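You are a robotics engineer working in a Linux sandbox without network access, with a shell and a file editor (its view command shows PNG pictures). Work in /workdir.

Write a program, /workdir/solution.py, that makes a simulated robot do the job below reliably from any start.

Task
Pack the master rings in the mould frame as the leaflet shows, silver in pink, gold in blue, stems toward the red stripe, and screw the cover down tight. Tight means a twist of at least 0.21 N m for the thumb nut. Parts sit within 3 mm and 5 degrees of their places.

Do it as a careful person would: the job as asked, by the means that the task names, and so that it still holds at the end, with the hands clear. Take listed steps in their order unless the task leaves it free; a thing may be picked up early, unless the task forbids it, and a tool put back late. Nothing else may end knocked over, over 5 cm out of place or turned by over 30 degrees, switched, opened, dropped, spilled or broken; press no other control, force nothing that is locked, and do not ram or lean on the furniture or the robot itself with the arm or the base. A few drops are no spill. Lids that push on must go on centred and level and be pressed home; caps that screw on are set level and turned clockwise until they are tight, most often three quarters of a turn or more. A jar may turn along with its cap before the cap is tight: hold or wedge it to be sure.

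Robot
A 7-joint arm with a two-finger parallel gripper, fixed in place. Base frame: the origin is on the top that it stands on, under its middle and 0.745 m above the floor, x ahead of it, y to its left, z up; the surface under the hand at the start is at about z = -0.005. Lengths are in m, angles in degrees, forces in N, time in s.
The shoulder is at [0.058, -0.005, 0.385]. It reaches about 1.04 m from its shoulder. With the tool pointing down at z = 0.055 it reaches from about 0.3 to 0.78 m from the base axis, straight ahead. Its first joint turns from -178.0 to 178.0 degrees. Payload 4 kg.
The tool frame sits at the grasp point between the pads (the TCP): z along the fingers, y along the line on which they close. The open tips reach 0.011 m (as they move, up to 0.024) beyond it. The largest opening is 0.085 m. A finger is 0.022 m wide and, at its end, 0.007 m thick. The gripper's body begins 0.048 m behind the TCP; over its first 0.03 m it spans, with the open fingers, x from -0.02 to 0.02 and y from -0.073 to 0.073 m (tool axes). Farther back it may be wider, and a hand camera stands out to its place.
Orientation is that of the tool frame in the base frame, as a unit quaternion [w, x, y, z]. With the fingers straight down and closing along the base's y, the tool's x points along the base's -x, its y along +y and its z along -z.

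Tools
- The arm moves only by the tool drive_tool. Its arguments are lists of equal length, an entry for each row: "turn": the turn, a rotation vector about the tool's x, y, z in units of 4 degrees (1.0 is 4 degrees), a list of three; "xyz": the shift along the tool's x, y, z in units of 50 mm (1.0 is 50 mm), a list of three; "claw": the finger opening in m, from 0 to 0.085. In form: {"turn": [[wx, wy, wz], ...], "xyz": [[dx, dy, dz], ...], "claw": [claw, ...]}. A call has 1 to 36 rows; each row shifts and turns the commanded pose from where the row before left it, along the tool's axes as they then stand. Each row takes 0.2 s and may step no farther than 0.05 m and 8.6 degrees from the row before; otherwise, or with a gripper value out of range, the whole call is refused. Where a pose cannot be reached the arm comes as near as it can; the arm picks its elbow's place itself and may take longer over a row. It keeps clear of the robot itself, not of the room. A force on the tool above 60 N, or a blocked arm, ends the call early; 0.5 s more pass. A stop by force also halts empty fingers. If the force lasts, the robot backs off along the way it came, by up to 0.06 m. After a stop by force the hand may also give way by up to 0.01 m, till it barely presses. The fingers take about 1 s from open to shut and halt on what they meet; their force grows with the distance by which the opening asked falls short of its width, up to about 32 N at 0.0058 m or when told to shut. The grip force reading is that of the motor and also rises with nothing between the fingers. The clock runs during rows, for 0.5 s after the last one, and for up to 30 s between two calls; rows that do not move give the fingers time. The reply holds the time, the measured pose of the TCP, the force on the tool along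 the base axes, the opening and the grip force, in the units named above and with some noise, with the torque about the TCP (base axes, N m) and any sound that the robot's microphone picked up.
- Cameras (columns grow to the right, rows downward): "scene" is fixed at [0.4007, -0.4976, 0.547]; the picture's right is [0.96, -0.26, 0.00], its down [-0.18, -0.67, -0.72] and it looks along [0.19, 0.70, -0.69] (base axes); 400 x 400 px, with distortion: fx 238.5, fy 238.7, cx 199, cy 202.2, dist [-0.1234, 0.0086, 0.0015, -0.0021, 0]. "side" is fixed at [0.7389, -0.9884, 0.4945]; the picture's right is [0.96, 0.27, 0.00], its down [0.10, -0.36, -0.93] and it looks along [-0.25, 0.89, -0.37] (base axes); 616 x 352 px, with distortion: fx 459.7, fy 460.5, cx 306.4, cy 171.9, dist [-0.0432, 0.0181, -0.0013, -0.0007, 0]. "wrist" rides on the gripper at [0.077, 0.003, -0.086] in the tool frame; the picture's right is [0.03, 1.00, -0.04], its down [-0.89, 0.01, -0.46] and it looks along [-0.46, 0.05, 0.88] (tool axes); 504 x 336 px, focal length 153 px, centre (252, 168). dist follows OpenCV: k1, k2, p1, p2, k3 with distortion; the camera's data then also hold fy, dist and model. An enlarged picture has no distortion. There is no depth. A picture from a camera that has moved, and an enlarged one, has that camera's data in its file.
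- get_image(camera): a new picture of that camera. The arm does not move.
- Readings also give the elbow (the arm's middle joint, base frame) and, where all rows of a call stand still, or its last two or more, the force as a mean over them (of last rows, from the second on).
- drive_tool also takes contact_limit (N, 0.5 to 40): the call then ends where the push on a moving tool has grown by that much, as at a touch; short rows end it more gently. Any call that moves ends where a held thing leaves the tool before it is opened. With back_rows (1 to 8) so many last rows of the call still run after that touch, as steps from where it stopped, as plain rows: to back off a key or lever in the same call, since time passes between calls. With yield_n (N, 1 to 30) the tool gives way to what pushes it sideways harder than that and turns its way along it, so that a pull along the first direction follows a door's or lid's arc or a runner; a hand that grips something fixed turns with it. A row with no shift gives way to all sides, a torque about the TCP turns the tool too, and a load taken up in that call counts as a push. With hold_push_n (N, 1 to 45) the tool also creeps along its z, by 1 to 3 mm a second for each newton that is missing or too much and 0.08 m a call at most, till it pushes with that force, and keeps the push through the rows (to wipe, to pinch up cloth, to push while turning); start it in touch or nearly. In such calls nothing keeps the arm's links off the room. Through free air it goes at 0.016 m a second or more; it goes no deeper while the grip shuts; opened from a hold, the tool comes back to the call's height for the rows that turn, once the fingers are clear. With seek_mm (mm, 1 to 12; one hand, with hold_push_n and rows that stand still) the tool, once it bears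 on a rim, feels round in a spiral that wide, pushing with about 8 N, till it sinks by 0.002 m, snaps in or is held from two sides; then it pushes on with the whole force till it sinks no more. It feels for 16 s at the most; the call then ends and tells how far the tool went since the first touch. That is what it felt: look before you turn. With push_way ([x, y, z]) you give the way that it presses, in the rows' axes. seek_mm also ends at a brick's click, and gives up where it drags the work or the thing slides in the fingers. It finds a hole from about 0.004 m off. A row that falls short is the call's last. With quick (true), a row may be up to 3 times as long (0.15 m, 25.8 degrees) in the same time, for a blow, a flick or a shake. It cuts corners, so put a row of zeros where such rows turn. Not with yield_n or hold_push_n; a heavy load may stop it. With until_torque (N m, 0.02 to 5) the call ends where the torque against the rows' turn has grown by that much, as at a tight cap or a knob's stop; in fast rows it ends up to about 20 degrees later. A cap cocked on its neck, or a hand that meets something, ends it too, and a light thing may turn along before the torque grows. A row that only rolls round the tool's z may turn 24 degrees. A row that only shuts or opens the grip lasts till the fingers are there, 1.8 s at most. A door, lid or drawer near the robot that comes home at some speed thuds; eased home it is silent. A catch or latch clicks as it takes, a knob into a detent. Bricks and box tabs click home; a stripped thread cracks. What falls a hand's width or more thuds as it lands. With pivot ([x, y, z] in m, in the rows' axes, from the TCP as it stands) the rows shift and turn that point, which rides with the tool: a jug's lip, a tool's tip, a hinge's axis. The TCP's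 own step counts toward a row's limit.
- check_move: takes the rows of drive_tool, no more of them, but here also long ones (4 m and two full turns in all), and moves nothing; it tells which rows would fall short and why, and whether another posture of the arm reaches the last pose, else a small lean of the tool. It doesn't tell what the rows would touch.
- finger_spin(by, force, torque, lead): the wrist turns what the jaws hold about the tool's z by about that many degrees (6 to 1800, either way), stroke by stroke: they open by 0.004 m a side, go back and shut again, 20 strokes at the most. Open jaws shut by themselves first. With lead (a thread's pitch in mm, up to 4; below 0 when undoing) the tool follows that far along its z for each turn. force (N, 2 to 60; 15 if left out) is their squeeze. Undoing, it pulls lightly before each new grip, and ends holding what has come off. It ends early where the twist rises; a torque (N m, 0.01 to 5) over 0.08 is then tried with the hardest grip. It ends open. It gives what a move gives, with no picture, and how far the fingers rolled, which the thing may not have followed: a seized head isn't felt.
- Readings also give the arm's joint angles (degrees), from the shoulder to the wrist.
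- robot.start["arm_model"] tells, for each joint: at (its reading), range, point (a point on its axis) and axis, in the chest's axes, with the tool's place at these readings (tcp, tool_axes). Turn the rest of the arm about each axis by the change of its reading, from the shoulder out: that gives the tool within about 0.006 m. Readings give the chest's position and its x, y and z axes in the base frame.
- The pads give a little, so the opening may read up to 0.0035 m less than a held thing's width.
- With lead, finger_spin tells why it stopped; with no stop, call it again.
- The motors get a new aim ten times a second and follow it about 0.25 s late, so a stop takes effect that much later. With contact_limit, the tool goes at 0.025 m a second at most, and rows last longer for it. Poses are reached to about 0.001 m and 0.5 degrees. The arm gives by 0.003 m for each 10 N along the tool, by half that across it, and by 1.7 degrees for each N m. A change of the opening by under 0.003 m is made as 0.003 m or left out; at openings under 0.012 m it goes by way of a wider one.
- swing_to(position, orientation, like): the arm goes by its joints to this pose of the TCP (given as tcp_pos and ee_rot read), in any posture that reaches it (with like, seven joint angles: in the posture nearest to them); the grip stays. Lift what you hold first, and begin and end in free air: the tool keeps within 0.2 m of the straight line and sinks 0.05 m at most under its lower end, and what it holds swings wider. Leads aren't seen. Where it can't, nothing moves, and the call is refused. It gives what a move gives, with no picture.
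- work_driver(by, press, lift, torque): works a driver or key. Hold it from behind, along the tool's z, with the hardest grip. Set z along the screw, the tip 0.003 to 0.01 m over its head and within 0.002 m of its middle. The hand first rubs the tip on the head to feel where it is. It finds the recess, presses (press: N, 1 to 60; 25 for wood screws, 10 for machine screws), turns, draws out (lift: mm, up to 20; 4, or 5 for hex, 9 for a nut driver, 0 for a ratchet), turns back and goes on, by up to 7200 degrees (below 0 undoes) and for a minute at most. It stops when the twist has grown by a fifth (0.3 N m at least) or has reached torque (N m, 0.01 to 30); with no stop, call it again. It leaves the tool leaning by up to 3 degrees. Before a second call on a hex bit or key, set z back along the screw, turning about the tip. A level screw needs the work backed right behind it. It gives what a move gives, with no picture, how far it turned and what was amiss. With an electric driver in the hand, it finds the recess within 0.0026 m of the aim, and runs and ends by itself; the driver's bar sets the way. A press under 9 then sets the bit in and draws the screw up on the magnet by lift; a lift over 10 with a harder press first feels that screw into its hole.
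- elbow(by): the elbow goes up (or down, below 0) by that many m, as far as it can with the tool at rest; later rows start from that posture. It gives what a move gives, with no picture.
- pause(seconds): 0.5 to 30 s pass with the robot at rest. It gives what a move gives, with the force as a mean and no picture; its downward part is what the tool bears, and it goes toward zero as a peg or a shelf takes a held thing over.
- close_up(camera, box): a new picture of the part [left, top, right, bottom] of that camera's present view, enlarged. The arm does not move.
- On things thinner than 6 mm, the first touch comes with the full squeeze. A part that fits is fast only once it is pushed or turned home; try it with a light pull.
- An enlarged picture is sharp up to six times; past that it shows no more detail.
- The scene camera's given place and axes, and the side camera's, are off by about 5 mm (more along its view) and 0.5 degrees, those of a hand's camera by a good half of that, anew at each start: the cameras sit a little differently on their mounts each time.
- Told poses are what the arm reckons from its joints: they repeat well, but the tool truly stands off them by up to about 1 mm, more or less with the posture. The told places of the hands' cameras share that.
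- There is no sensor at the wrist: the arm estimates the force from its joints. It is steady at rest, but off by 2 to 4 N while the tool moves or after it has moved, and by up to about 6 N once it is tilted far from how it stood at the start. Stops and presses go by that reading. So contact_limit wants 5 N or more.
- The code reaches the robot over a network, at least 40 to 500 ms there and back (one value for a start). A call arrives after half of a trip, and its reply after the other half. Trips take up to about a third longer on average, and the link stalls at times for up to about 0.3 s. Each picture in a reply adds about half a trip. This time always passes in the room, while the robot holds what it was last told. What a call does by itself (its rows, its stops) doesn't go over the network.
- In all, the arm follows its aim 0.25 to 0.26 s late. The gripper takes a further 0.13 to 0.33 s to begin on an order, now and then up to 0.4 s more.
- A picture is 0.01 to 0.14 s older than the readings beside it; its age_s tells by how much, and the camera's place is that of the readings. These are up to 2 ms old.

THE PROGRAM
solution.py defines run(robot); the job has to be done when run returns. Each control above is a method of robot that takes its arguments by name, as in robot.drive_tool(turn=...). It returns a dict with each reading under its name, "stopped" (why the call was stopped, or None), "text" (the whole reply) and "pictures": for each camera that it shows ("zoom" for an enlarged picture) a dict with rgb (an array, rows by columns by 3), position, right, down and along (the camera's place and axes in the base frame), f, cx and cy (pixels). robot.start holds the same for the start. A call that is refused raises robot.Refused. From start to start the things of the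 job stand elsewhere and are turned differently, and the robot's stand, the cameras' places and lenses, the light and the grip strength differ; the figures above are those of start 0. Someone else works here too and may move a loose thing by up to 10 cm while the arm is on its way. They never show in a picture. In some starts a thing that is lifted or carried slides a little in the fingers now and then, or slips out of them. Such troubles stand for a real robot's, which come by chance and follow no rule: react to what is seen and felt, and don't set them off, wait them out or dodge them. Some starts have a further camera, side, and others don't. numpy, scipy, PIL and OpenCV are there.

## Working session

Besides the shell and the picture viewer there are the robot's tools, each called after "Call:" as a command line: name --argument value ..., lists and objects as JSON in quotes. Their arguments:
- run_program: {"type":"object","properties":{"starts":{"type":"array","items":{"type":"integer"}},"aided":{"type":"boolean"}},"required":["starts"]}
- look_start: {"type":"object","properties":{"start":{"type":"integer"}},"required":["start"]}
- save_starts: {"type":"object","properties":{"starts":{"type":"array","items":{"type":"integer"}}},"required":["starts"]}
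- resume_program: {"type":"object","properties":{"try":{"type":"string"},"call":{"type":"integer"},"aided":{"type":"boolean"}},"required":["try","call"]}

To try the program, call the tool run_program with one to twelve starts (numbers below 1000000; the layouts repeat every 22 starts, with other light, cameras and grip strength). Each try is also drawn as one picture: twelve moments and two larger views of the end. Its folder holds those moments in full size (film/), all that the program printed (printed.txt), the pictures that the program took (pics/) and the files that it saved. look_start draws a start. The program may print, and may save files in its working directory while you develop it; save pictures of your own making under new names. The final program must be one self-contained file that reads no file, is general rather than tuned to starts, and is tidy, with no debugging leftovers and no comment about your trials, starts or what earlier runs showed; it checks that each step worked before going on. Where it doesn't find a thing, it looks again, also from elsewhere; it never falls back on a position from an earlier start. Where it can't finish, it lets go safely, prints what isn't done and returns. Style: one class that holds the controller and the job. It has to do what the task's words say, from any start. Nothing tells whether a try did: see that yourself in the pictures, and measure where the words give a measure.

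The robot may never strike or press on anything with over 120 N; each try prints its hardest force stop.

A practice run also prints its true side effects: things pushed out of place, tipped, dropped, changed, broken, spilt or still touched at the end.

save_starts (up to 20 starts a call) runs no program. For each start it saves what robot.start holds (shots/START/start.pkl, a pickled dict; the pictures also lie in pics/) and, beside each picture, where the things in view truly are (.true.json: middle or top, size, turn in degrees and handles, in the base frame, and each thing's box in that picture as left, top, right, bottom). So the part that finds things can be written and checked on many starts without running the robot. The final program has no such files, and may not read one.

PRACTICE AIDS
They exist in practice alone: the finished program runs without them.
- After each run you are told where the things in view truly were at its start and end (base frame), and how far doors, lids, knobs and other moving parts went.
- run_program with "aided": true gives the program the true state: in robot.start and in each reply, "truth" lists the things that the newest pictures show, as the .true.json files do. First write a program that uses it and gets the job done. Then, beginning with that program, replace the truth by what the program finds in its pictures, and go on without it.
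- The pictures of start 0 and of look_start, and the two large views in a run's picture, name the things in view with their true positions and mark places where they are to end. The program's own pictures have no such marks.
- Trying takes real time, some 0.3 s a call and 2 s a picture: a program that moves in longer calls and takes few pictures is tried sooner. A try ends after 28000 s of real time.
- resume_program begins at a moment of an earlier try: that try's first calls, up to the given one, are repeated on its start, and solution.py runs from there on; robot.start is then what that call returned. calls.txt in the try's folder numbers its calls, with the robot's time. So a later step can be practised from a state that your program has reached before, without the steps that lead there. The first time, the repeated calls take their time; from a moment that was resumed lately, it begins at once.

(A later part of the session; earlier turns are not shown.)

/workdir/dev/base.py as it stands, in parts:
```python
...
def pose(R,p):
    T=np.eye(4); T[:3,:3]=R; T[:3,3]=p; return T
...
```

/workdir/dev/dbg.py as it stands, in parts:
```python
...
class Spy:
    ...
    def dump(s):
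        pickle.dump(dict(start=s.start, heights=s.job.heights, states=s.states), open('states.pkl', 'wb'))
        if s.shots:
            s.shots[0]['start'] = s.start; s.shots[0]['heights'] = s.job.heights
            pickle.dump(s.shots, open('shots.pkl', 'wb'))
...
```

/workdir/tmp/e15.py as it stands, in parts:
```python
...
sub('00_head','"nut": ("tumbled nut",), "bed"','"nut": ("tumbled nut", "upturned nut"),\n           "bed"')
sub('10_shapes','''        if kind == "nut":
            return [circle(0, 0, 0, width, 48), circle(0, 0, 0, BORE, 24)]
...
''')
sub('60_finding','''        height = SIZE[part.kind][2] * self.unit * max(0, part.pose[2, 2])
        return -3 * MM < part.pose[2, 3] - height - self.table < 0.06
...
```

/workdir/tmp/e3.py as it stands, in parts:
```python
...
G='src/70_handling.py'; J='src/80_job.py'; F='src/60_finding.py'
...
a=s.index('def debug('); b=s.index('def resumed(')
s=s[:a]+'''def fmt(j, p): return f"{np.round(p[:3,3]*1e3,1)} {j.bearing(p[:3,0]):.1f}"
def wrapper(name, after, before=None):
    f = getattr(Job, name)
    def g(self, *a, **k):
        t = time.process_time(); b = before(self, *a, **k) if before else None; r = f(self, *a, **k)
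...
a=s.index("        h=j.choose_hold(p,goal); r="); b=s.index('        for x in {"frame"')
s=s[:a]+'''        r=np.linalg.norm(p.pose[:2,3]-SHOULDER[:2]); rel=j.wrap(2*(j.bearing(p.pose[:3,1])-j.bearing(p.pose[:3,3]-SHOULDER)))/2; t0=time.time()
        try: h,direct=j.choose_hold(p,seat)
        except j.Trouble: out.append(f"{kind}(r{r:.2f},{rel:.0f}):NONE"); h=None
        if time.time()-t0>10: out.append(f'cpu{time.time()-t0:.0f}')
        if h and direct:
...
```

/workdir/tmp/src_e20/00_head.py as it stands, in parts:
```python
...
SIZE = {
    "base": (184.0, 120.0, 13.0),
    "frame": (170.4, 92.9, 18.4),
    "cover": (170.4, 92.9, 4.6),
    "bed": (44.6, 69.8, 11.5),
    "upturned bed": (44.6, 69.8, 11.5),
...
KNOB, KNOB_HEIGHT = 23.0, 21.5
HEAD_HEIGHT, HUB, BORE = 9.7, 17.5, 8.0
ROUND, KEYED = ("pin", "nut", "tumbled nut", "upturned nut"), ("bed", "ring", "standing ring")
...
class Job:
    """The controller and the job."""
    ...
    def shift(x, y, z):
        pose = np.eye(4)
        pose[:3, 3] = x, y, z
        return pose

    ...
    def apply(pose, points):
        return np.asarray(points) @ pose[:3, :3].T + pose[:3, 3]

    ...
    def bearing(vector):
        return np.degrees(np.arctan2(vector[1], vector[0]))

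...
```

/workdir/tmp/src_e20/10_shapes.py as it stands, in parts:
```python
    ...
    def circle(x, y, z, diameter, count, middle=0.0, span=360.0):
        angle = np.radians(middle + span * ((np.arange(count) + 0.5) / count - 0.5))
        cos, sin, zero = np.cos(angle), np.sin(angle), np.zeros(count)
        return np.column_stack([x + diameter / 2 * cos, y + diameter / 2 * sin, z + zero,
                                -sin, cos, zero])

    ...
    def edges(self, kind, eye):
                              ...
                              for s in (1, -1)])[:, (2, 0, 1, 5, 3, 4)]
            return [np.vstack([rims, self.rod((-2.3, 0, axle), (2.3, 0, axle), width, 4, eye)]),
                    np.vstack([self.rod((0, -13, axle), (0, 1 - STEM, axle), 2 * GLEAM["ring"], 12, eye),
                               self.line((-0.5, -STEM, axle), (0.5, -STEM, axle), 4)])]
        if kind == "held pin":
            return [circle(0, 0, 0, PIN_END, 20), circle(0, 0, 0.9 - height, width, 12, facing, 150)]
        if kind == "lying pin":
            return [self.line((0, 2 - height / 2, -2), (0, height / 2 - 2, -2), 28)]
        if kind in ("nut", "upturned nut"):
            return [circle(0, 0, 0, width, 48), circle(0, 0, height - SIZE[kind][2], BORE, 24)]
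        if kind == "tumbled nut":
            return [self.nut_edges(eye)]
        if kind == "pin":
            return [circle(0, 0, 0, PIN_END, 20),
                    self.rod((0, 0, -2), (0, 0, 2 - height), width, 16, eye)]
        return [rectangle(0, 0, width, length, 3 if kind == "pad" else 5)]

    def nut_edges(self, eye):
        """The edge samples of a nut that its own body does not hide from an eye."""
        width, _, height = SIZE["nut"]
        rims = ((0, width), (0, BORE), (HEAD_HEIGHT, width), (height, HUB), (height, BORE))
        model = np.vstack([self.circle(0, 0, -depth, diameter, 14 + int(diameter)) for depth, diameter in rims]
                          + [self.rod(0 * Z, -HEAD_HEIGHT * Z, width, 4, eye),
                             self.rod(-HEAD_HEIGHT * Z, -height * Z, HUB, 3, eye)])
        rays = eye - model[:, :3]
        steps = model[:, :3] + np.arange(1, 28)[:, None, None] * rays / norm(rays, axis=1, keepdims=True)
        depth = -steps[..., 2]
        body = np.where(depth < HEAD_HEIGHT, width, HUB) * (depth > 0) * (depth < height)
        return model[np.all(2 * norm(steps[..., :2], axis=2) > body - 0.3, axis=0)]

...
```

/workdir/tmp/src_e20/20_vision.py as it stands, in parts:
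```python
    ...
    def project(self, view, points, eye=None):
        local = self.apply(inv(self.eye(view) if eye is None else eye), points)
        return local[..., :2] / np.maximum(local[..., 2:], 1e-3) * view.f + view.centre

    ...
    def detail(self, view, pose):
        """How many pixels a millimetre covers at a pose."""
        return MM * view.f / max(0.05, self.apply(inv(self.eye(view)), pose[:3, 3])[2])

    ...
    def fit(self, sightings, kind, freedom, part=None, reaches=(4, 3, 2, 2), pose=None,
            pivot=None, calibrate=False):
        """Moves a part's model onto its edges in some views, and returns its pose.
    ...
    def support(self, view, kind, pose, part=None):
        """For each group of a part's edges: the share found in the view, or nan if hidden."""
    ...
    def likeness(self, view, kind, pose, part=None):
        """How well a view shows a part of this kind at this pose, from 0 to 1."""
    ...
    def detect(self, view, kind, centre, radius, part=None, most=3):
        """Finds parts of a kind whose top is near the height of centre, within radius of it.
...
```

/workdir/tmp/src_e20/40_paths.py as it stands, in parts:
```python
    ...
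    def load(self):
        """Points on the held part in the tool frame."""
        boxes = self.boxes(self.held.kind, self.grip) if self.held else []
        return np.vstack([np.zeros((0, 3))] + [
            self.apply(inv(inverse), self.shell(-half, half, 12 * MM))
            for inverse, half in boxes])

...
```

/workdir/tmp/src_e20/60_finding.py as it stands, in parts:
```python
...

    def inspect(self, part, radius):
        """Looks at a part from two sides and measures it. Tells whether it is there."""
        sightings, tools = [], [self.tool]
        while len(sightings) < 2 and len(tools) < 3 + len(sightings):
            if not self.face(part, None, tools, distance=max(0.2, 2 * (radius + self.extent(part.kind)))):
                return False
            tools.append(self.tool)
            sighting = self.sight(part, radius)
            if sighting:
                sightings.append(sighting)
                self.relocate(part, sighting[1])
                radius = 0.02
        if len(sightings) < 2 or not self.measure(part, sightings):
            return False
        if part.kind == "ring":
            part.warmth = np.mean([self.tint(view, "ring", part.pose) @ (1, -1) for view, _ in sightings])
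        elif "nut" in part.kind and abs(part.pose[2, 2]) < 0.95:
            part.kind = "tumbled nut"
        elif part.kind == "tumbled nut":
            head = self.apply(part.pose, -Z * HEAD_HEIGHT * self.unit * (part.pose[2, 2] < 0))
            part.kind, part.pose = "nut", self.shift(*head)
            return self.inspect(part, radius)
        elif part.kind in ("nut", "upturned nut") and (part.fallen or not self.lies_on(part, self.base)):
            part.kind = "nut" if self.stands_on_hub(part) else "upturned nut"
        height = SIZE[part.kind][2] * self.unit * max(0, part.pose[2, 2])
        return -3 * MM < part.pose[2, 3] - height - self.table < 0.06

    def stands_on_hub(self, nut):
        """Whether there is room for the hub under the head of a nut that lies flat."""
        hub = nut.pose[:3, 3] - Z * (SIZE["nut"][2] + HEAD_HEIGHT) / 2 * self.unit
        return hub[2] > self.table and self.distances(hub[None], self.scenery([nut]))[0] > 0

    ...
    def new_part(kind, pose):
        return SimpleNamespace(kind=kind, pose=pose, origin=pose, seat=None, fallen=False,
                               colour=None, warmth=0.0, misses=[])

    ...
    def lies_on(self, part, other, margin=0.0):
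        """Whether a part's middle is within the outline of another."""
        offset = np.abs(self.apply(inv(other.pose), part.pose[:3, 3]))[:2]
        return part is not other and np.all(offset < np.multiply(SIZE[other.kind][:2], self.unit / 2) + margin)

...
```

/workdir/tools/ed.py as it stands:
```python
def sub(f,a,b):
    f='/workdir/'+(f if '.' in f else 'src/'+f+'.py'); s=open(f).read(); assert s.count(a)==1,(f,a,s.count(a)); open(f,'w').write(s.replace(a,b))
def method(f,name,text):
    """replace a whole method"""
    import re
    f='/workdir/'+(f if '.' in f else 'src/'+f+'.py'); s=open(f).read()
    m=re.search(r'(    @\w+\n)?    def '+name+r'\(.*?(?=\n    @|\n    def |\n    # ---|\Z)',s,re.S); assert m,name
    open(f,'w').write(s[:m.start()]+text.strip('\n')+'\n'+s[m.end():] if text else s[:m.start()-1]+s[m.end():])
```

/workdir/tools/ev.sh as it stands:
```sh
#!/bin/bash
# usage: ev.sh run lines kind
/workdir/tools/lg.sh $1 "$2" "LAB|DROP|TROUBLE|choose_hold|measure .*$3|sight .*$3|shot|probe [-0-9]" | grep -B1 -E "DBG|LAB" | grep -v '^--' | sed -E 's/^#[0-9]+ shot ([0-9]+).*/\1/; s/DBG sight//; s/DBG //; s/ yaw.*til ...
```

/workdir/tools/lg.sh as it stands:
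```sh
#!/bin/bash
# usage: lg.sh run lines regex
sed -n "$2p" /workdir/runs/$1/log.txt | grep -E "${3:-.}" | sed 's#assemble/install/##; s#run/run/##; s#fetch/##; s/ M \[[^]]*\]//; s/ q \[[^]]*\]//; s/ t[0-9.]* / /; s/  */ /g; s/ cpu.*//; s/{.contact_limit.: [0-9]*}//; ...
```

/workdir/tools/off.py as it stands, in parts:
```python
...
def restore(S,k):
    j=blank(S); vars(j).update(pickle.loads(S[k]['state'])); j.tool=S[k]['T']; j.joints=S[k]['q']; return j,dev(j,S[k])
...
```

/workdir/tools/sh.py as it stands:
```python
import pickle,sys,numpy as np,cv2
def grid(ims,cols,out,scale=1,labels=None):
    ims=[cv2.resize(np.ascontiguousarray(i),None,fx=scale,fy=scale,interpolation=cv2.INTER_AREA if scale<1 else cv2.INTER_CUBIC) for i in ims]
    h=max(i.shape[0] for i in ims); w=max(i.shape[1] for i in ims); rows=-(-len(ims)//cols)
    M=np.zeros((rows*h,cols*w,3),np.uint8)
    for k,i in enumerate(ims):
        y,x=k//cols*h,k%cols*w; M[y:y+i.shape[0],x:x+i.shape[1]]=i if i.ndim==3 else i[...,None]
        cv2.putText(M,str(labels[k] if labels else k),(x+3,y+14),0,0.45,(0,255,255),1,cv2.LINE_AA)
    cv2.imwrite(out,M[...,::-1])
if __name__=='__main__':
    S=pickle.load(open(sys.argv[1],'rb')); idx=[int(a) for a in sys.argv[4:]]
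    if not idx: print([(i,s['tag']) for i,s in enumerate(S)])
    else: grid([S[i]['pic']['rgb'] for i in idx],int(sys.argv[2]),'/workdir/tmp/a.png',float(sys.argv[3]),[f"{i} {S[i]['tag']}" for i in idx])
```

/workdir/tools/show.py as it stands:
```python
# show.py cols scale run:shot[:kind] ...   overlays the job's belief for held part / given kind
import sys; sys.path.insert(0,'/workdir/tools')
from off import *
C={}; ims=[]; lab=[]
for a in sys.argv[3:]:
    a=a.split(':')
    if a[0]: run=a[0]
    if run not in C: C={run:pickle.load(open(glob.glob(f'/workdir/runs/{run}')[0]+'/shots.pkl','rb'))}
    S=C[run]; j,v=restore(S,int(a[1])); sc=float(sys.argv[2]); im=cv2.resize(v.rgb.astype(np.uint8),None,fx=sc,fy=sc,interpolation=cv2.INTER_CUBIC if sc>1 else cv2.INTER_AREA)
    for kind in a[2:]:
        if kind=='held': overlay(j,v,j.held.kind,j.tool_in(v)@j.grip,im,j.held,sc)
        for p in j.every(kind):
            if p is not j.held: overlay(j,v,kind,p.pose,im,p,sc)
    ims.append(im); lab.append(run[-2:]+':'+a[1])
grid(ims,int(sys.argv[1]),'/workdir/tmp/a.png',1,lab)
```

```bash
cd /workdir && cat src/20_vision.py
```

```text
    # -------------------------------------------------------------- vision

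    @staticmethod
    def camera_pose(picture):
        pose = np.eye(4)
        axes = np.column_stack([picture["right"], picture["down"], picture["along"]])
        pose[:3, :3] = Rotation.from_matrix(axes).as_matrix()
        pose[:3, 3] = picture["position"]
        return pose

    def develop(self, picture):
        """Turns a picture of the wrist camera into a view to measure in."""
        rgb = np.ascontiguousarray(picture["rgb"], np.uint8)
        tone = np.sqrt(cv2.GaussianBlur(rgb.astype(np.float32), (0, 0), 0.8) + 4.0)
        noise = np.median(norm(tone[:, 2:] - tone[:, :-2], axis=2)) / 2
        return SimpleNamespace(rgb=rgb, tone=tone, noise=max(noise, 0.04), f=picture["f"],
                               centre=np.array([picture["cx"], picture["cy"]]) - 0.5,
                               size=np.array(rgb.shape[1::-1]), gap=self.gap,
                               told=self.camera_pose(picture))

    def look(self, points=None):
        """A new view, enlarged as far as it still holds these points."""
        if points is None:
            return self.develop(self.robot.get_image(camera="wrist")["pictures"]["wrist"])
        size = self.lens.size
        pixels = np.clip(self.project(self.foresee(self.tool), points), 0, size)
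        low, high = pixels.min(axis=0), pixels.max(axis=0)
        half = size / 2 * max(((high - low) / size).max(), 1 / 6)
        middle = np.clip((low + high) / 2, half, size - half)
        box = [int(round(side)) for side in np.r_[middle - half, middle + half]]
        return self.develop(self.robot.close_up(camera="wrist", box=box)["pictures"]["zoom"])

    def foresee(self, tool):
        """What the camera would cover with the tool at a pose."""
        return SimpleNamespace(**{**vars(self.lens), "told": tool @ self.mount, "gap": self.gap})

    def around(self, centre, radius):
        return self.circle(*centre, 2 * radius, 16)[:, :3]

    def eye(self, view):
        return view.told @ self.correction

    def tool_in(self, view):
        return view.told @ inv(self.mount)

    def project(self, view, points, eye=None):
        local = self.apply(inv(self.eye(view) if eye is None else eye), points)
        return local[..., :2] / np.maximum(local[..., 2:], 1e-3) * view.f + view.centre

    def homography(self, view, corner, height, pitch):
        """Maps the cells of a level grid to a view's pixels."""
        grid = np.array([[pitch, 0, corner[0]], [0, pitch, corner[1]], [0, 0, height], [0, 0, 1]])
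        lens = np.array([[view.f, 0, view.centre[0]], [0, view.f, view.centre[1]], [0, 0, 1]])
        return lens @ inv(self.eye(view))[:3] @ grid

    def blockers(self, view, part=None):
        """The boxes that may stand between the camera and a part."""
        tool = self.tool_in(view)
        boxes = [self.box(tool, *span) for span in self.hand_spans(view.gap)[:12]]
        if self.held is not None and self.held is not part:
            boxes += self.boxes(self.held.kind, tool @ self.grip)
        return boxes + self.scenery([part, *self.every("bed")])

    def visible(self, view, points, boxes):
        pixels = self.project(view, points)
        seen = np.all((pixels > 3) & (pixels < view.size - 4), axis=1)
        eye = self.eye(view)[:3, 3]
        end = 1 - 2 * MM / norm(points - eye, axis=1)
        for inverse, half in boxes:
            start = self.apply(inverse, eye)
            ray = self.apply(inverse, points) - start + 1e-12
            near = (-np.sign(ray) * (half + 0.7 * MM) - start) / ray
            far = (np.sign(ray) * (half + 0.7 * MM) - start) / ray
            seen &= np.maximum(near.max(axis=1), 0) >= np.minimum(far.min(axis=1), end)
        return seen

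    @staticmethod
    def sample(image, pixels):
        pixels = pixels.astype(np.float32)
        return cv2.remap(image, pixels[..., 0], pixels[..., 1], cv2.INTER_LINEAR,
                         borderMode=cv2.BORDER_REPLICATE)

    def detail(self, view, pose):
        """How many pixels a millimetre covers at a pose."""
        return MM * view.f / max(0.05, self.apply(inv(self.eye(view)), pose[:3, 3])[2])

    def ridges(self, view, pixels, normal, width):
        """How much rows of pixels stand out from what lies to both sides of them."""
        width = max(width, 2.0)
        tone = cv2.GaussianBlur(view.tone, (0, 0), width / 4)
        first, second = (self.sample(tone, pixels) - self.sample(tone, pixels + s * normal[:, None])
                         for s in (width, -width))
        lighter = (first + second).max(axis=2) > 0
        return np.sqrt(np.maximum(0, (first * second).sum(axis=2))) * np.where(lighter, 0.7, 0.15)

    def match_edges(self, view, kind, pose, boxes, reach):
        """Pairs each visible edge sample with the likeliest edge within reach pixels."""
        groups = self.edges(kind, self.apply(inv(pose), self.eye(view)[:3, 3]) / self.unit)
        model = np.vstack(groups)
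        points = self.apply(pose, model[:, :3] * self.unit)
        pixels = self.project(view, points)
        tangent = self.project(view, points + 1e-4 * model[:, 3:] @ pose[:3, :3].T) - pixels
        tangent /= norm(tangent, axis=1, keepdims=True) + 1e-12
        normal = tangent[:, ::-1] * (-1, 1)
        steps = np.arange(-reach - 1, reach + 1.01, 0.5)
        across = pixels[:, None] + steps[:, None] * normal[:, None]
        left, middle, right = (self.sample(view.tone, across + s * tangent[:, None])
                               for s in (-1, 0, 1))
        if kind in GLEAM:
            slope = self.ridges(view, across[:, 1:-1], normal, 1.64 * GLEAM[kind] * self.detail(view, pose))
        else:
            profile = (left + middle + right) / 3
            slope = norm(profile[:, 2:] - profile[:, :-2], axis=2)
        askew = norm(right - left, axis=2)[:, 2:-2] / 2
        before, here, after = slope[:, :-2], slope[:, 1:-1], slope[:, 2:]
        peak = (here >= before) & (here > after) & (here > 2.2 * view.noise) & (here > 1.7 * askew)
        offset = steps[2:-2] + 0.25 * (before - after) / np.minimum(before - 2 * here + after, -1e-6)
        offset = np.where(peak, offset, 1e3)
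        rank = np.sqrt(here) * np.exp(-(offset / reach) ** 2)
        rows, best = np.arange(len(model)), rank.argmax(axis=1)
        seen = self.visible(view, points, boxes)
        return SimpleNamespace(
            model=model[:, :3], normal=normal, seen=seen, miss=np.abs(offset).min(axis=1),
            target=pixels + offset[rows, best][:, None] * normal,
            weight=seen * peak[rows, best] * np.minimum(1, here[rows, best] / (8 * view.noise)),
            group=np.repeat(np.arange(len(groups)), [len(group) for group in groups]))

    def fit(self, sightings, kind, freedom, part=None, reaches=(4, 3, 2, 2), pose=None,
            pivot=None, calibrate=False):
        """Moves a part's model onto its edges in some views, and returns its pose.

        sightings are pairs of a view and the pose that the part seems to have in it.
        freedom holds the expected shifts (mm) and turns (degrees) from pose, along the
        axes of pivot. With calibrate, the scale and the camera's mounting are fitted too.
        """
        views = [view for view, _ in sightings]
        pose = sightings[-1][1] if pose is None else pose
        pivot = pose if pivot is None else pivot
        inner, unit, correction = inv(pivot) @ pose, self.unit, self.correction
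        spread = np.r_[freedom, np.multiply((0.05, 4, 4, 4, 0.5, 0.5, 0.5), calibrate)]
        spread[5] *= kind not in ROUND
        free = np.flatnonzero(spread)
        boxes = [self.blockers(view, part) for view in views]

        def unpack(state):
            return (pivot @ self.motion(state[:6]) @ inner, unit * (1 + state[6]),
                    correction @ self.motion(state[7:]))

        def misses(state, matches):
            place, scale, mounting = unpack(state)
            return np.concatenate([
                ((self.project(view, self.apply(place, match.model * scale), view.told @ mounting)
                  - match.target) * match.normal).sum(axis=1)
                for view, match in zip(views, matches)])

        def improve(state, matches, tolerance):
            trust = np.concatenate([match.weight for match in matches])
            error = misses(state, matches)
            slopes = np.column_stack([
                (misses(state + 1e-3 * spread * (np.arange(13) == i), matches) - error) / 1e-3
                for i in free])
            for _ in range(4):
                weighted = slopes.T * trust / (1 + (error / tolerance) ** 2)
                step = -np.linalg.solve(weighted @ slopes + np.eye(len(free)),
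                                        weighted @ error + state[free] / spread[free])
                state[free] += step * spread[free]
                error = error + slopes @ step

        found = np.zeros(13)
        if len(views) > 1:
            own = [self.match_edges(view, kind, seeming, blocking, 2)
                   for (view, seeming), blocking in zip(sightings, boxes)]
            for pixels in (100, 10, 2):
                improve(found, own, pixels)
        for reach in reaches:
            pose, self.unit, self.correction = unpack(found)
            improve(found, [self.match_edges(view, kind, pose, blocking, reach)
                            for view, blocking in zip(views, boxes)], 0.3 * reach)
        pose, self.unit, self.correction = unpack(found)
        return pose

    def support(self, view, kind, pose, part=None):
        """For each group of a part's edges: the share found in the view, or nan if hidden."""
        match = self.match_edges(view, kind, pose, self.blockers(view, part), 3)
        found = match.miss < np.clip(0.5 * self.detail(view, pose), 1.0, 2.5)
        shares = []
        for index in range(match.group.max() + 1):
            group = match.group == index
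            seen = match.seen & group
            shares.append(found[seen].mean() if seen.sum() > 0.25 * group.sum() else np.nan)
        return np.array(shares)

    def colour(self, view, pose, points):
        pixels = self.project(view, self.apply(pose, np.asarray(points)[:, :3] * self.unit))
        return self.sample(view.rgb, pixels[None])[0] + 1.0

    def tint(self, view, kind, pose):
        """The log ratios red to green and blue to green of a ring, a nut or a rubber part."""
        if kind == "ring":
            points = np.vstack([self.line((0, -14, -2), (0, -36, -2), 30),
                                self.circle(0, 0, 0, 19.7, 50)])
            colours = self.colour(view, pose, points)
            colours = colours[np.argsort(colours.sum(axis=1))[20:]]
        elif kind == "nut":
            colours = self.colour(view, pose, self.circle(0, 0, -HEAD_HEIGHT / 3, HUB + 3, 40))
        else:
            colours = self.colour(view, pose, self.rectangle(0, 0, 34, 58, 4))
        return np.median(np.log(colours[:, (0, 2)] / colours[:, 1:2]), axis=0)

    @staticmethod
    def rubber_colour(red, blue):
        if blue - red > 0.25:
            return "blue"
        return "pink" if red > 0.2 and blue + red / 2 > -0.18 else None

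    def stem_contrast(self, view, pose):
        """How clearly a standing ring's stem shows as a shiny line that ends, from 0 to 1."""
        pixels = self.project(view, self.apply(pose, self.line((0, -51, -11), (0, 23, -11), 37)[:, :3] * self.unit))
        normal = (pixels[-1] - pixels[0])[::-1] * (-1, 1)
        normal *= self.detail(view, pose) / norm(normal)
        logs = np.log(self.sample(view.rgb, pixels[:, None] + np.arange(-3, 3.1, 0.5)[:, None] * normal) + 8.0)
        first, second = logs[:, 4:-4] - logs[:, :-8], logs[:, 4:-4] - logs[:, 8:]
        shiny = np.maximum(first, second).max(axis=2) > 0
        contrast = np.sqrt(np.maximum(0, shiny * (first * second).sum(axis=2)).max(axis=1))
        return np.clip((np.median(contrast[7:19]) - max(contrast[:4].min(), contrast[-4:].min())) / 0.3, 0, 1)

    def likeness(self, view, kind, pose, part=None):
        """How well a view shows a part of this kind at this pose, from 0 to 1."""
        shares = self.support(view, kind, pose, part)
        if kind == "base":
            shares = shares[:2]
        hidden = np.isnan(shares)
        if hidden.mean() > (0 if part is None else 0.5) or (kind == "ring" and hidden[0]):
            return 0.0
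        score = (np.nanmean(shares) + np.nanmin(shares)) / 2
        if kind == "ring" and part and part.colour and self.rubber_colour(*0.6 * self.tint(view, kind, pose)):
            return 0.0
        if kind == "standing ring":
            free = self.distances(self.apply(pose, [-11 * self.unit * Z]), self.scenery([part]))[0] > MM
            score *= free * (not hidden.any()) * self.stem_contrast(view, pose)
        if kind == "pin":
            score = 0.6 * np.nan_to_num(shares[0]) ** 2 + 0.4 * score
        if kind == "cover" and np.nan_to_num(self.support(view, "frame", pose, part)[2:]).mean() > 0.5:
            return 0.0
        if kind == "lying pin":
            middle, *sides = (self.colour(view, pose, self.line((x, -28, -2), (x, 28, -2), 28)).min(axis=1)
                              for x in (0, -3, 3))
            gleam = np.log(middle / np.maximum(*sides))
            beyond = max(0, gleam[:3].min(), gleam[-3:].min())
            score *= np.clip((np.percentile(gleam[6:-6], 15) - beyond) / 0.35, 0, 1)
        if kind in TOPPLED["nut"]:
            red, blue = self.tint(view, "nut", pose)
            brass = -0.1 < red < 0.7 and red + blue < -0.22
            score = brass * score ** (2 if kind == "tumbled nut" else 1)
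        if kind in ("pad", "upturned bed"):
            recess = [np.nan_to_num(self.support(view, "bed", pose @ self.turn(Z, yaw), part)[1:]).mean()
                      for yaw in (0, 180)]
            if max(recess) > 0.5 or self.rubber_colour(*self.tint(view, kind, pose)) is None:
                return 0.0
        if kind == "base" and part is None:
            stripe, plate = (np.median(self.colour(view, pose, self.line((-80, y, 0), (80, y, 0), 30)),
                                       axis=0) for y in (-54.3, -20))
            if stripe[0] / stripe[1] < 1.4 * plate[0] / plate[1]:
                return 0.0
        return score

    def outlines(self, kind, pitch, eye):
        """The turns in which a part is sought, each with its edges as they seem to lie on the level.

        Points (in mm) and tangents are complex numbers.
        """
        if kind in ON_EDGE:
            flatten, nut = np.array([1, 1j, -(eye[0] + 1j * eye[1]) / eye[2]]), kind in ROUND
            for lean in range(0, 181, 18) if nut else (0,):
                for yaw in np.linspace(0, 360, 2 + int(20 * np.sin(np.radians(lean))) if nut else 91)[1:]:
                    turn = self.turn(Z, yaw) @ self.turn(Y, lean)
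                    model = np.vstack(self.edges(kind, eye @ turn[:3, :3] / self.unit))
                    yield turn, *(model.reshape(-1, 2, 3) @ (flatten @ turn[:3, :3])).T
            return
        model = np.vstack(self.edges(kind, 1e4 * Z))
        model = model[(np.abs(model[:, 2]) < 4) & (np.abs(model[:, 5]) < 0.1)]
        points, along = model[:, :2] @ (1, 1j), model[:, 3:5] @ (1, 1j)
        if kind == "lying pin":
            beyond = points[abs(points) < 4] + [[24j], [-24j]]
            points, along = np.append(points, beyond), np.append(along, np.ones(beyond.size))
        if kind in GLEAM:
            aside = GLEAM[kind] * (1j * along if kind == "ring" else 1)
            points, along = np.r_[points + aside, points - aside], np.tile(along, 2)
        span = 0 if kind in ROUND else 360 if kind in (*KEYED, "base") else 180
        count = max(1, int(np.radians(span) * np.abs(points).max() * self.unit / pitch / 2.5))
        for yaw in np.arange(count) * span / count:
            spin = np.exp(1j * np.radians(yaw))
            yield self.turn(Z, yaw), points * spin, along * spin

    @staticmethod
    def template(points, along, cells):
        """The spectrum of an outline on a grid, as a field of its normals' doubled angles."""
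        image, at = np.zeros((cells, cells), np.complex64), np.round(points)
        np.add.at(image, (at.imag.astype(int), at.real.astype(int)), -np.exp(2j * np.angle(along)) / len(along))
        return np.conj(fft.fft2(image))

    def detect(self, view, kind, centre, radius, part=None, most=3):
        """Finds parts of a kind whose top is near the height of centre, within radius of it.

        Returns (likeness, pose) pairs, the best first.
        """
        eye = self.eye(view)[:3, 3] - centre
        if kind in ON_EDGE and radius > 0.3 * norm(eye):
            spots = [centre, *self.circle(*centre, np.sqrt(3) * radius, 6)[:, :3]]
            found = [hit for spot in spots for hit in self.detect(view, kind, spot, radius / 2, part, 2)]
            return sorted(found, key=lambda hit: -hit[0])
        fine = norm(eye) / view.f < 0.8 * MM and radius < 0.17
        pitch = {"pin": 0.4, "ring": 0.7 if fine else 1.0, "bed": 1.5, "pad": 1.5, "frame": 2.0,
                 "cover": 2.0, "block": 2.0, "base": 2.0 if part else 3.0}.get(kind, 1.0) * MM
        cells = fft.next_fast_len(int(2 * (radius + self.extent(kind)) / pitch))
        corner = np.asarray(centre[:2]) - pitch * cells / 2
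        mapping = self.homography(view, corner, centre[2], pitch)
        flags = cv2.INTER_LINEAR | cv2.WARP_INVERSE_MAP
        shrink = pitch * view.f / norm(eye)
        tone = cv2.GaussianBlur(view.tone, (0, 0), max(0.1, 0.5 * shrink))
        if kind == "tumbled nut":
            # The knurling shows in the brightness, and the outline in the hue.
            tone *= (tone.mean() / tone.mean(axis=2, keepdims=True)) ** 0.8
        flat = cv2.warpPerspective(tone, mapping, (cells, cells), flags=flags,
                                   borderValue=(np.nan,) * 3)
        down, across = np.nan_to_num(np.gradient(flat, axis=(0, 1)))
        field = ((across + 1j * down) ** 2).sum(axis=2)
        power = cv2.GaussianBlur(np.abs(field), (0, 0), 1.5)
        field /= (np.abs(field) + power) / 2 + (3 * view.noise) ** 2
        spectrum = fft.fft2(ndimage.gaussian_filter(field, 0.7).astype(np.complex64))
        inside = np.hypot(*np.indices((cells, cells)) - cells / 2) * pitch <= radius
        apart = 2 * int(0.4 * min(SIZE[kind.replace("standing ", "")][:2]) * self.unit / pitch) + 1

        def summits(score, which, count):
            top = (score == ndimage.maximum_filter(score, apart)) & (score > 0.25) & inside
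            return [(score[cell], self.shift(*corner + pitch * np.flip(cell), centre[2]) @ turns[which[cell]])
                    for cell in sorted(zip(*np.nonzero(top)), key=lambda cell: -score[cell])[:count]]

        best, which = np.zeros((cells, cells), np.float32), np.zeros((cells, cells), int)
        turns, rivals = [], []
        for index, (turn, points, along) in enumerate(self.outlines(kind, pitch, eye)):
            score = fft.ifft2(spectrum * self.template(points * self.unit / pitch, along, cells)).real
            turns.append(turn)
            which[score > best] = index
            best = np.maximum(best, score)
            if kind in ON_EDGE:
                rivals += summits(score, np.full_like(which, index), 1 if kind in ROUND else 4)
        if kind == "standing ring":
            rivals = [(score * (0.3 + self.stem_contrast(view, pose)), pose) for score, pose in rivals]
        found, reach, lean = [], max(3, round(2 * shrink)), 15 * (kind in ON_EDGE)
        rise = {"base": 15, "tumbled nut": 9, "pin": 0, "lying pin": 0, "ring": 0}.get(kind, 3)
        rise *= part is None or part.seat is None
        for _, pose in summits(best, which, most) + sorted(rivals, key=lambda rival: -rival[0])[:24]:
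            if part:
                pose = self.nearest_turn(kind, pose, part.pose)
            pose = self.fit([(view, pose)], kind, (9, 9, rise, lean, lean, 9), part,
                            (reach,) * (3 if lean else 1) + (3, 2))
            found.append((self.likeness(view, kind, pose, part), pose))
        return sorted(found, key=lambda hit: -hit[0])
```

```bash
cd /workdir && cat tools/off.py; grep -c -E "measure (upturned )?nut.*tilt 1[78]" runs/*/log.txt | grep -v ':0'; df -h . | tail -1
```

```text
import sys,glob,pickle,time; sys.path.insert(0,'/workdir/tools')
import numpy as np, cv2
from sh import grid
np.set_printoptions(suppress=True,precision=3,linewidth=180)
ns={}; exec(compile(''.join(open(f).read() for f in sorted(glob.glob('/workdir/src/[0-8]*.py'))),'sol','exec'),ns); globals().update({k:v for k,v in ns.items() if not k.startswith('__')})
def blank(S):
    return Job(SimpleNamespace(start=S[0]['start']))
def restore(S,k):
    j=blank(S); vars(j).update(pickle.loads(S[k]['state'])); j.tool=S[k]['T']; j.joints=S[k]['q']; return j,dev(j,S[k])
def mapim(H,T,sc=2):
    im=cv2.applyColorMap(((H+.04)*700).clip(0,255).astype(np.uint8),cv2.COLORMAP_JET)[...,::-1].copy(); im[H<-.5]=255
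    im=cv2.resize(im[::-1,::-1],None,fx=sc,fy=sc,interpolation=cv2.INTER_NEAREST)
    Q=lambda x,y:(int((1.2-y)*100*sc*16),int((1.3-x)*100*sc*16))
    for t in T:
        a=np.radians(t['yaw']); R=np.array([[np.cos(a),-np.sin(a)],[np.sin(a),np.cos(a)]])
        cv2.polylines(im,[np.array([Q(*(np.array(t['centre'][:2])+R@(np.array(t['size'][:2])/2*s))) for s in ((1,1),(1,-1),(-1,-1),(-1,1))])],True,(0,0,0),1,cv2.LINE_AA,4)
    return im
def dev(j,s):
    j.gap=s['gap']; return j.develop(s['pic'])
def overlay(j,v,kind,pose,im=None,part=None,sc=1):
    if im is None: im=cv2.resize(v.rgb.astype(np.uint8),None,fx=sc,fy=sc,interpolation=cv2.INTER_CUBIC)
    m=j.match_edges(v,kind,pose,j.blockers(v,part),3)
    for u,s,d in zip(j.project(v,j.apply(pose,m.model*j.unit)),m.seen,m.miss):
        if abs(u).max()<2000: cv2.circle(im,tuple((((u+.5)*sc-.5)*16).astype(int)),9,((0,255,0) if d<1.3 else (255,0,0)) if s else (0,0,255),-1,cv2.LINE_AA,4)
    return im
NAME={'base':'mould clamp base','frame':'double mould frame','cover':'cover plate','bed':'rubber bed','pad':'rubber pad','ring':'master ring','pin':'guide pin','nut':'thumb nut','block':'pin block'}
def truths(S):
    out=[]
    for t in S[0]['start']['truth']+[t for s in S for t in s['truth']]:
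        if not any(o['name']==t['name'] and np.allclose(o['centre'],t['centre'],atol=.004) for o in out): out.append(t)
    return out
def txy(t):
    c=np.array(t['centre'][:2])
    if t['name']=='master ring': a=np.radians(t['yaw']); c=c+np.array([-np.sin(a),np.cos(a)])*t['size'][1]*.279
    return c
runs/040_start47/log.txt:1
runs/046_start80/log.txt:4
runs/046_start81/log.txt:4
runs/046_start82/log.txt:2
runs/066_start105/log.txt:2
runs/066_start106/log.txt:14
/dev/vda        252G   14G   68G  17% /
```

```bash
cd /workdir && cat > tools/flat.py <<'E'
import sys; sys.path.insert(0,'/workdir/tools')
from off import *
import re
data=[]
for run in ['040_start47','046_start80','046_start81','046_start82','066_start105','066_start106','066_start104','066_start93','063_start91','063_start92','060_start98']:
    S=pickle.load(open(f'/workdir/runs/{run}/shots.pkl','rb')); k=None
    for l in open(f'/workdir/runs/{run}/log.txt'):
        m=re.match(r'#\d+ shot (\d+)',l)
        if m: k=int(m[1])
        m=re.match(r'DBG sight (\w+ )?nut \w+ r[\d.]+ \[([^]]*)\]',l)
        if m:
            p=np.array(m[2].split(),float)*1e-3
            ts=[t for t in S[k]['truth'] if t['name']=='thumb nut' and np.linalg.norm(t['centre'][:2]-p[:2])<.02 and (t['tilt']<3 or t['tilt']>177)]
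            if ts: data.append((run,k,dict(S[k],start=S[0]['start']),ts[0]))
pickle.dump(data,open('/workdir/tmp/flat.pkl','wb')); print(len(data))
E
export OMP_NUM_THREADS=1; python tools/flat.py; cat > tools/flat2.py <<'E'
import sys; sys.path.insert(0,'/workdir/tools')
from off import *
data=pickle.load(open('/workdir/tmp/flat.pkl','rb')); res={0:[],1:[]}; ims=[]
for run,k,s,t in data:
    j,v=restore([s],0); up=int(t['tilt']>90)
    j.parts=[p for p in j.parts if 'nut' not in p.kind]
    foot=t['centre'][2]-7.25*j.unit; foot=j.table if abs(foot-j.table)<.002 else foot
    eye=j.eye(v)[:3,3]; top=np.r_[t['centre'][:2],foot+(9.7 if up else 14.5)*j.unit]
    sc=[]
    for kind in ('nut','upturned nut'):
        z=foot+SIZE[kind][2]*j.unit; p=j.shift(*(eye+(top-eye)*(z-eye[2])/(top[2]-eye[2]))); part=j.new_part(kind,p)
        p=j.fit([(v,p)],kind,(3,3,0,0,0,0),part,(6,4,3,2)); sc.append(j.likeness(v,kind,p,part))
    ang=np.degrees(np.arccos((eye-top)[2]/norm(eye-top)))
    res[up].append(f"{ang:.0f}:{(sc[up]-sc[1-up])*100:.0f}")
    if up and len(ims)<24 and k%2:
        u=j.project(v,top[None])[0]; r=j.detail(v,p)*22
        ims.append(cv2.resize(cv2.getRectSubPix(v.rgb,(int(2*r),)*2,tuple(map(float,u))),(150,150),interpolation=cv2.INTER_CUBIC))
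for up in res: print(up,*res[up])
from PIL import Image
while len(ims)%6: ims.append(ims[0]*0)
Image.fromarray(np.vstack([np.hstack(ims[i:i+6]) for i in range(0,len(ims),6)])).save('/workdir/tmp/a.png')
E
python tools/flat2.py
```

```text
278
0 4:36 19:72 35:78 9:35 6:33 24:61 14:41 24:46 6:36 31:68 17:34 24:36 6:36 25:62 6:28 31:53 6:36 31:78 11:35 24:40 7:31 31:62 7:42 31:55 27:40 8:35 5:67 24:55 6:28 25:67 25:61 27:57 18:33 24:65 11:34 21:54 6:34 31:69 6:41 31:63 6:29 24:44 28:65 35:52 3:48 23:67 2:98 22:72 6:83 24:70 5:47 31:78 5:86 23:48 3:31 25:66 5:34 33:71 8:33 27:80 9:34 23:71 14:46 11:30 6:44 31:77 10:40 17:31 4:49 18:64 2:81 23:52 3:39 23:66 6:33 24:61 6:34 32:78 46:77 56:77 6:38 26:63 14:34 11:48 11:33 28:66 27:72 32:58 3:19 23:33 7:29 33:40 6:23 25:35 10:25 28:71 27:62 32:46 6:44 25:35 6:27 24:57 6:43 24:71 32:83 40:72 30:80 38:74 10:30 16:35 27:70 33:65 6:47 32:64 11:46 36:38 2:45 22:73 3:42 22:70 5:88 31:78 5:42 31:69 6:38 25:42 29:69 36:74 5:42 31:77 5:27 24:46 7:34 23:58 7:31 17:42 6:28 31:74 7:38 30:45 16:42 11:35 1:38 22:54 6:31 30:64 8:31 18:30 14:27 19:94 6:40 30:48 6:23 25:35
1 18:38 28:56 11:0 16:-8 10:0 22:12 7:0 10:9 6:-7 23:20 6:13 24:18 11:-4 25:15 6:0 23:28 6:0 6:0 21:13 7:0 25:15 6:-21 23:2 7:5 23:29 6:-13 23:12 7:-4 23:26 7:-12 27:30 39:67 11:-11 37:70 11:-28 33:57 13:-3 20:50 12:0 23:22 33:33 63:14 24:56 20:19 34:69 21:-3 39:39 19:8 21:61 6:-8 13:29 16:3 13:21 28:35 33:31 66:42 25:36 27:45 6:-7 23:26 42:44 21:17 12:-21 20:34 11:-50 15:-36 24:22 4:-31 28:31 22:56 28:31 5:-23 25:23 32:14 13:16 10:0 21:4 10:-37 28:29 4:12 24:16 24:46 26:10 6:-71 24:11 15:14 23:24 6:-32 12:11 13:21 6:-6 6:-19 12:8 14:20 6:-7 6:-27 12:9 14:8 6:-15 6:-15 12:5 14:30 6:1 6:-23 12:8 14:8 6:-11 6:-32 12:8 14:24 6:-18 12:13 14:19 24:47 6:-15 12:2 14:12 6:-10 6:-21 12:9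 13:14 6:-35 24:25 6:-12
```

View /workdir/tmp/a.png

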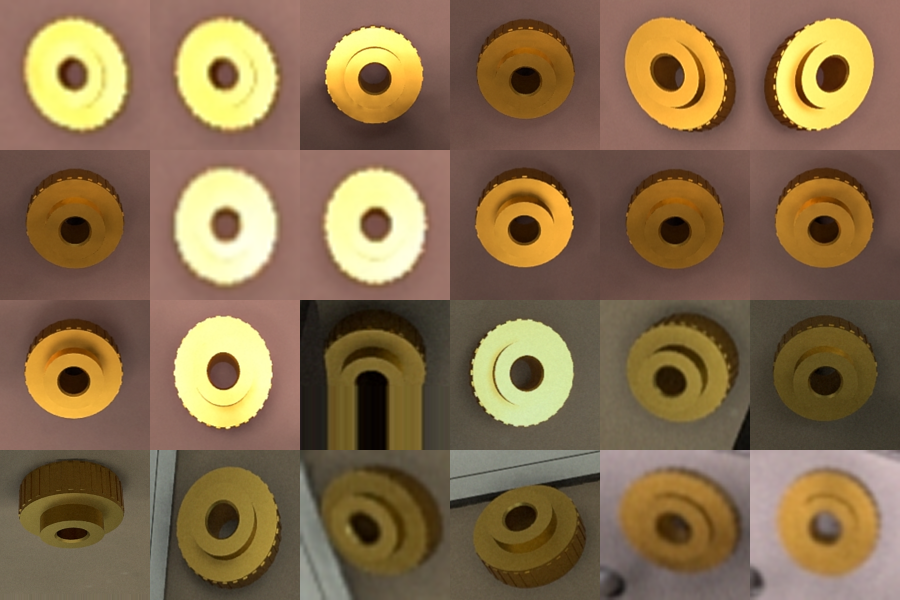

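```bash
cd /workdir && cat > tools/flat3.py <<'E'
import sys; sys.path.insert(0,'/workdir/tools')
from off import *
data=pickle.load(open('/workdir/tmp/flat.pkl','rb'))
D=[]
for run,k,s,t in data:
    j,v=restore([s],0); up=int(t['tilt']>90)
    j.parts=[p for p in j.parts if 'nut' not in p.kind]
    foot=t['centre'][2]-7.25*j.unit
    if abs(foot-j.table)<.003: D.append((j,v,up,t))
old=Job.edges
for bore,hub,span,hh in [(8,0,0,4.8),(9,0,0,4.8),(9.5,0,0,4.8),(8,17.5,160,4.8),(9,17.5,160,4.8),(9,17,160,4.8),(9,18,160,4.8),(9,17.5,160,5.5),(9,17.5,160,6.2),(8,17.5,160,5.5),(8,17.5,160,6.2)]:
    def edges(self,kind,eye):
        if kind!='upturned nut': return old(self,kind,eye)
        return [self.circle(0,0,0,28.2,48),self.circle(0,0,hh,bore,24)]+([self.circle(0,0,hh,hub,20,self.bearing(eye),span)] if hub else [])
    Job.edges=edges; R={0:[],1:[]}; G=[]
    for j,v,up,t in D:
        eye=j.eye(v)[:3,3]; top=np.r_[t['centre'][:2],j.table+(9.7 if up else 14.5)*j.unit]; sc=[]
        for kind in ('nut','upturned nut'):
            z=j.table+(14.5-hh*(kind!='nut'))*j.unit; p=j.shift(*(eye+(top-eye)*(z-eye[2])/(top[2]-eye[2]))); part=j.new_part(kind,p)
            p=j.fit([(v,p)],kind,(3,3,0,0,0,0),part,(6,4,3,2)); sc.append(j.likeness(v,kind,p,part))
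        if up: G.append(j.support(v,kind,p,part))
        R[up].append(sc[up]-sc[1-up])
    print(bore,hub,span,hh,np.nanmean(G,axis=0),[np.percentile(R[u],(0,5,25,50)).round(2) for u in R],len(R[0]),len(R[1]))
E
OMP_NUM_THREADS=1 python tools/flat3.py
```

```text
8 0 0 4.8 [0.899 0.688] [array([0.25, 0.28, 0.36, 0.54]), array([-0.71, -0.33,  0.  ,  0.12])] 84 73
9 0 0 4.8 [0.91  0.954] [array([0.33, 0.35, 0.43, 0.57]), array([-0.71,  0.  ,  0.09,  0.32])] 84 73
9.5 0 0 4.8 [0.912 0.919] [array([0.28, 0.4 , 0.46, 0.59]), array([-0.71, -0.21,  0.11,  0.29])] 84 73
8 17.5 160 4.8 [0.902 0.662 0.918] [array([0.41, 0.51, 0.62, 0.71]), array([-0.71, -0.35, -0.08,  0.15])] 84 73
9 17.5 160 4.8 [0.907 0.948 0.918] [array([0.45, 0.57, 0.65, 0.74]), array([-0.71, -0.34,  0.1 ,  0.31])] 84 73
9 17 160 4.8 [0.912 0.954 0.925] [array([0.47, 0.57, 0.65, 0.73]), array([-0.71, -0.32,  0.12,  0.33])] 84 73
9 18 160 4.8 [0.896 0.949 0.903] [array([0.51, 0.57, 0.65, 0.73]), array([-0.71, -0.3 ,  0.09,  0.32])] 84 73
9 17.5 160 5.5 [0.887 0.932 0.916] [array([0.48, 0.56, 0.67, 0.74]), array([-0.71, -0.35,  0.08,  0.31])] 84 73
9 17.5 160 6.2 [0.764 0.886 0.875] [array([0.42, 0.57, 0.67, 0.75]), array([-0.71, -0.34, -0.02,  0.18])] 84 73
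8 17.5 160 5.5 [0.858 0.661 0.908] [array([0.41, 0.52, 0.63, 0.72]), array([-0.71, -0.35, -0.07,  0.08])] 84 73
8 17.5 160 6.2 [0.749 0.667 0.811] [array([0.44, 0.52, 0.63, 0.71]), array([-0.71, -0.33, -0.1 ,  0.03])] 84 73
```

```bash
cd /workdir && cat > tmp/e.py <<'E'
import sys; sys.path.insert(0,'/workdir/tools')
from ed import *
sub('10_shapes','''        if kind in ("nut", "upturned nut"):
            return [circle(0, 0, 0, width, 48), circle(0, 0, height - SIZE[kind][2], BORE, 24)]
''','''        if kind == "nut":
            return [circle(0, 0, 0, width, 48), circle(0, 0, 0, BORE, 24)]
        if kind == "upturned nut":
            return [circle(0, 0, 0, width, 48), circle(0, 0, height - HEAD_HEIGHT, MOUTH, 24),
                    circle(0, 0, height - HEAD_HEIGHT, HUB, 20, facing, 160)]
''')
sub('10_shapes','(height, HUB), (height, BORE))','(height, HUB), (height, MOUTH))')
sub('00_head','HEAD_HEIGHT, HUB, BORE = 9.7, 17.5, 8.0','HEAD_HEIGHT, HUB, BORE, MOUTH = 9.7, 17.3, 8.0, 9.0')
E
python tmp/e.py; cat > tools/flat4.py <<'E'
import sys; sys.path.insert(0,'/workdir/tools')
from off import *
data=pickle.load(open('/workdir/tmp/flat.pkl','rb')); R={0:[],1:[]}
for run,k,s,t in data:
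    j,v=restore([s],0); up=int(t['tilt']>90)
    j.parts=[p for p in j.parts if 'nut' not in p.kind]
    foot=t['centre'][2]-7.25*j.unit
    top=np.r_[t['centre'][:2],foot+(9.7 if up else 14.5)*j.unit]
    sc=[max([h[0] for h in j.detect(v,kind,top,0.008,j.new_part(kind,j.shift(*top)))],default=0) for kind in ('nut','upturned nut')]
    R[up].append(sc+[foot-j.table>.01])
    if up and sc[1]<.6 or not up and sc[1]>.5: print(run,k,up,np.round(sc,2),round(foot*1e3))
for u in R:
    for hi in (0,1):
        a=np.array([r for r in R[u] if r[2]==hi]); print(u,hi,len(a),np.percentile(a[:,0],(0,5,50,95,100)),np.percentile(a[:,1],(0,5,50,95,100)))
E
OMP_NUM_THREADS=1 python tools/flat4.py | tail -30
```

```text
046_start81 320 0 [0.95 0.51] -7
046_start82 150 1 [0.83 0.  ] -9
066_start106 331 1 [0.71 0.  ] -5
0 0 84 [0.891 0.909 0.969 1.    1.   ] [0.    0.025 0.246 0.386 0.513]
0 1 70 [0.906 0.922 0.969 1.    1.   ] [0.    0.174 0.25  0.407 0.473]
1 0 73 [0.266 0.392 0.62  1.    1.   ] [0.    0.653 0.958 1.    1.   ]
1 1 51 [0.318 0.414 0.641 0.841 0.917] [0.823 0.852 0.944 0.986 0.986]
```

```bash
cd /workdir && tools/ev.sh 066_start105 1990,2130 nut | head -50; tools/lg.sh 066_start105 2070,2081 '#' 
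```

```text
   none: 387 388
389 tumbled nut None r0.030 [614.8 362.3 6.1] -5.5 [0.9]
390 tumbled nut None r0.020 [614.1 361.6 8.9] -105.7 [0.92]
measure tumbled nut [614.7 362. 10.2] 71.1 True TRUE [ 1.2 -1.9 0.6] tilt 90/90
choose_hold tumbled nut tilt 75 direct False side (90, -6)
391 tumbled nut None r0.015 [613.7 361.6 8.9] 71.1 [0.92]
392 tumbled nut None r0.015 [613.5 361. 8.8] 71.1 [0.97]
measure tumbled nut [613.8 361.8 7.9] -108.1 True TRUE [-1.2 -1.2 0.2] tilt 90/90
TROUBLE the fingers do not get round the tumbled nut pick
395 tumbled nut None r0.050 [614.2 361.7 7.8] 74.3 [0.87]
396 tumbled nut None r0.020 [614.6 361.4 8.3] 74.3 [0.89]
measure tumbled nut [614.2 361.5 7.8] 76.2 True TRUE [-1.2 -1.7 0.1] tilt 90/91
choose_hold tumbled nut tilt 76 direct False side (90, -6)
397 tumbled nut None r0.015 [614.1 361.4 9.1] 76.2 [0.94]
398 tumbled nut None r0.015 [613.9 360.8 9. ] 76.2 [0.98]
measure tumbled nut [614.2 361.5 8.2] -128.1 True TRUE [-0.9 -1.6 0.1] tilt 90/90
TROUBLE the fingers do not get round the tumbled nut pick
#1606 shot 391 pick/close_in/sight/look
#1607 pick/close_in/try_travel 4 [616. 369.8 61.5] F [-1.7, 3.2, 0.7] gap 40.8 0.1 
#1608 shot 392 pick/close_in/sight/look
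#1609 pick/set_claw 2 [616. 368.9 61.6] F [-0.7, 2.9, 0.2] gap 40.8 0.0 
#1610 pick/settle 4 [615.9 368.6 40.9] F [-2.1, 3.9, 0.8] gap 40.8 0.1 
#1611 pick/feel 5  [616.4 370.3 33.4] F [-1.3, 0.2, 1.1] gap 40.8 0.1 row 5 touch
#1612 withdraw/set_claw 2 [616.8 370. 33.4] F [-1.1, 0.3, 1.2] gap 40.8 0.1 
```

```bash
cd /workdir && cat > tmp/e.py <<'E'
import sys; sys.path.insert(0,'/workdir/tools')
from ed import *
sub('60_finding','''        elif part.kind == "tumbled nut":
            head = self.apply(part.pose, -Z * HEAD_HEIGHT * self.unit * (part.pose[2, 2] < 0))
            part.kind, part.pose = "nut", self.shift(*head)
            return self.inspect(part, radius)
        elif part.kind in ("nut", "upturned nut") and (part.fallen or not self.lies_on(part, self.base)):
            part.kind = "nut" if self.stands_on_hub(part) else "upturned nut"
''','''        elif "nut" in part.kind:
            head = self.apply(part.pose, -Z * HEAD_HEIGHT * self.unit * (part.pose[2, 2] < 0))
            hits = [hit for view, _ in sightings for hit in self.detect(view, "upturned nut", head, 0.01, part)]
            kind = "upturned nut" if any(score > 0.7 for score, _ in hits) else "nut"
            if kind != part.kind:
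                part.kind, part.pose = kind, self.shift(*head)
                return not again and self.inspect(part, radius, True)
''')
sub('60_finding','def inspect(self, part, radius):','def inspect(self, part, radius, again=False):')
method('60_finding','stands_on_hub','')
E
python tmp/e.py; python tools/show.py 2 0.8 066_start105:389 :390 :391 :392; tools/ev.sh 066_start105 2130,2460 nut | grep choose_hold
```

```text
choose_hold tumbled nut tilt -56 direct False side (90, -6)
choose_hold tumbled nut tilt 75 direct False side (90, -6)
choose_hold tumbled nut tilt -46 direct False side (90, 5)
choose_hold tumbled nut tilt -40 direct False side (90, 5)
choose_hold tumbled nut tilt 75 direct False side (90, -6)
choose_hold tumbled nut tilt -46 direct False side (90, 5)
choose_hold tumbled nut tilt 75 direct False side (90, -6)
```

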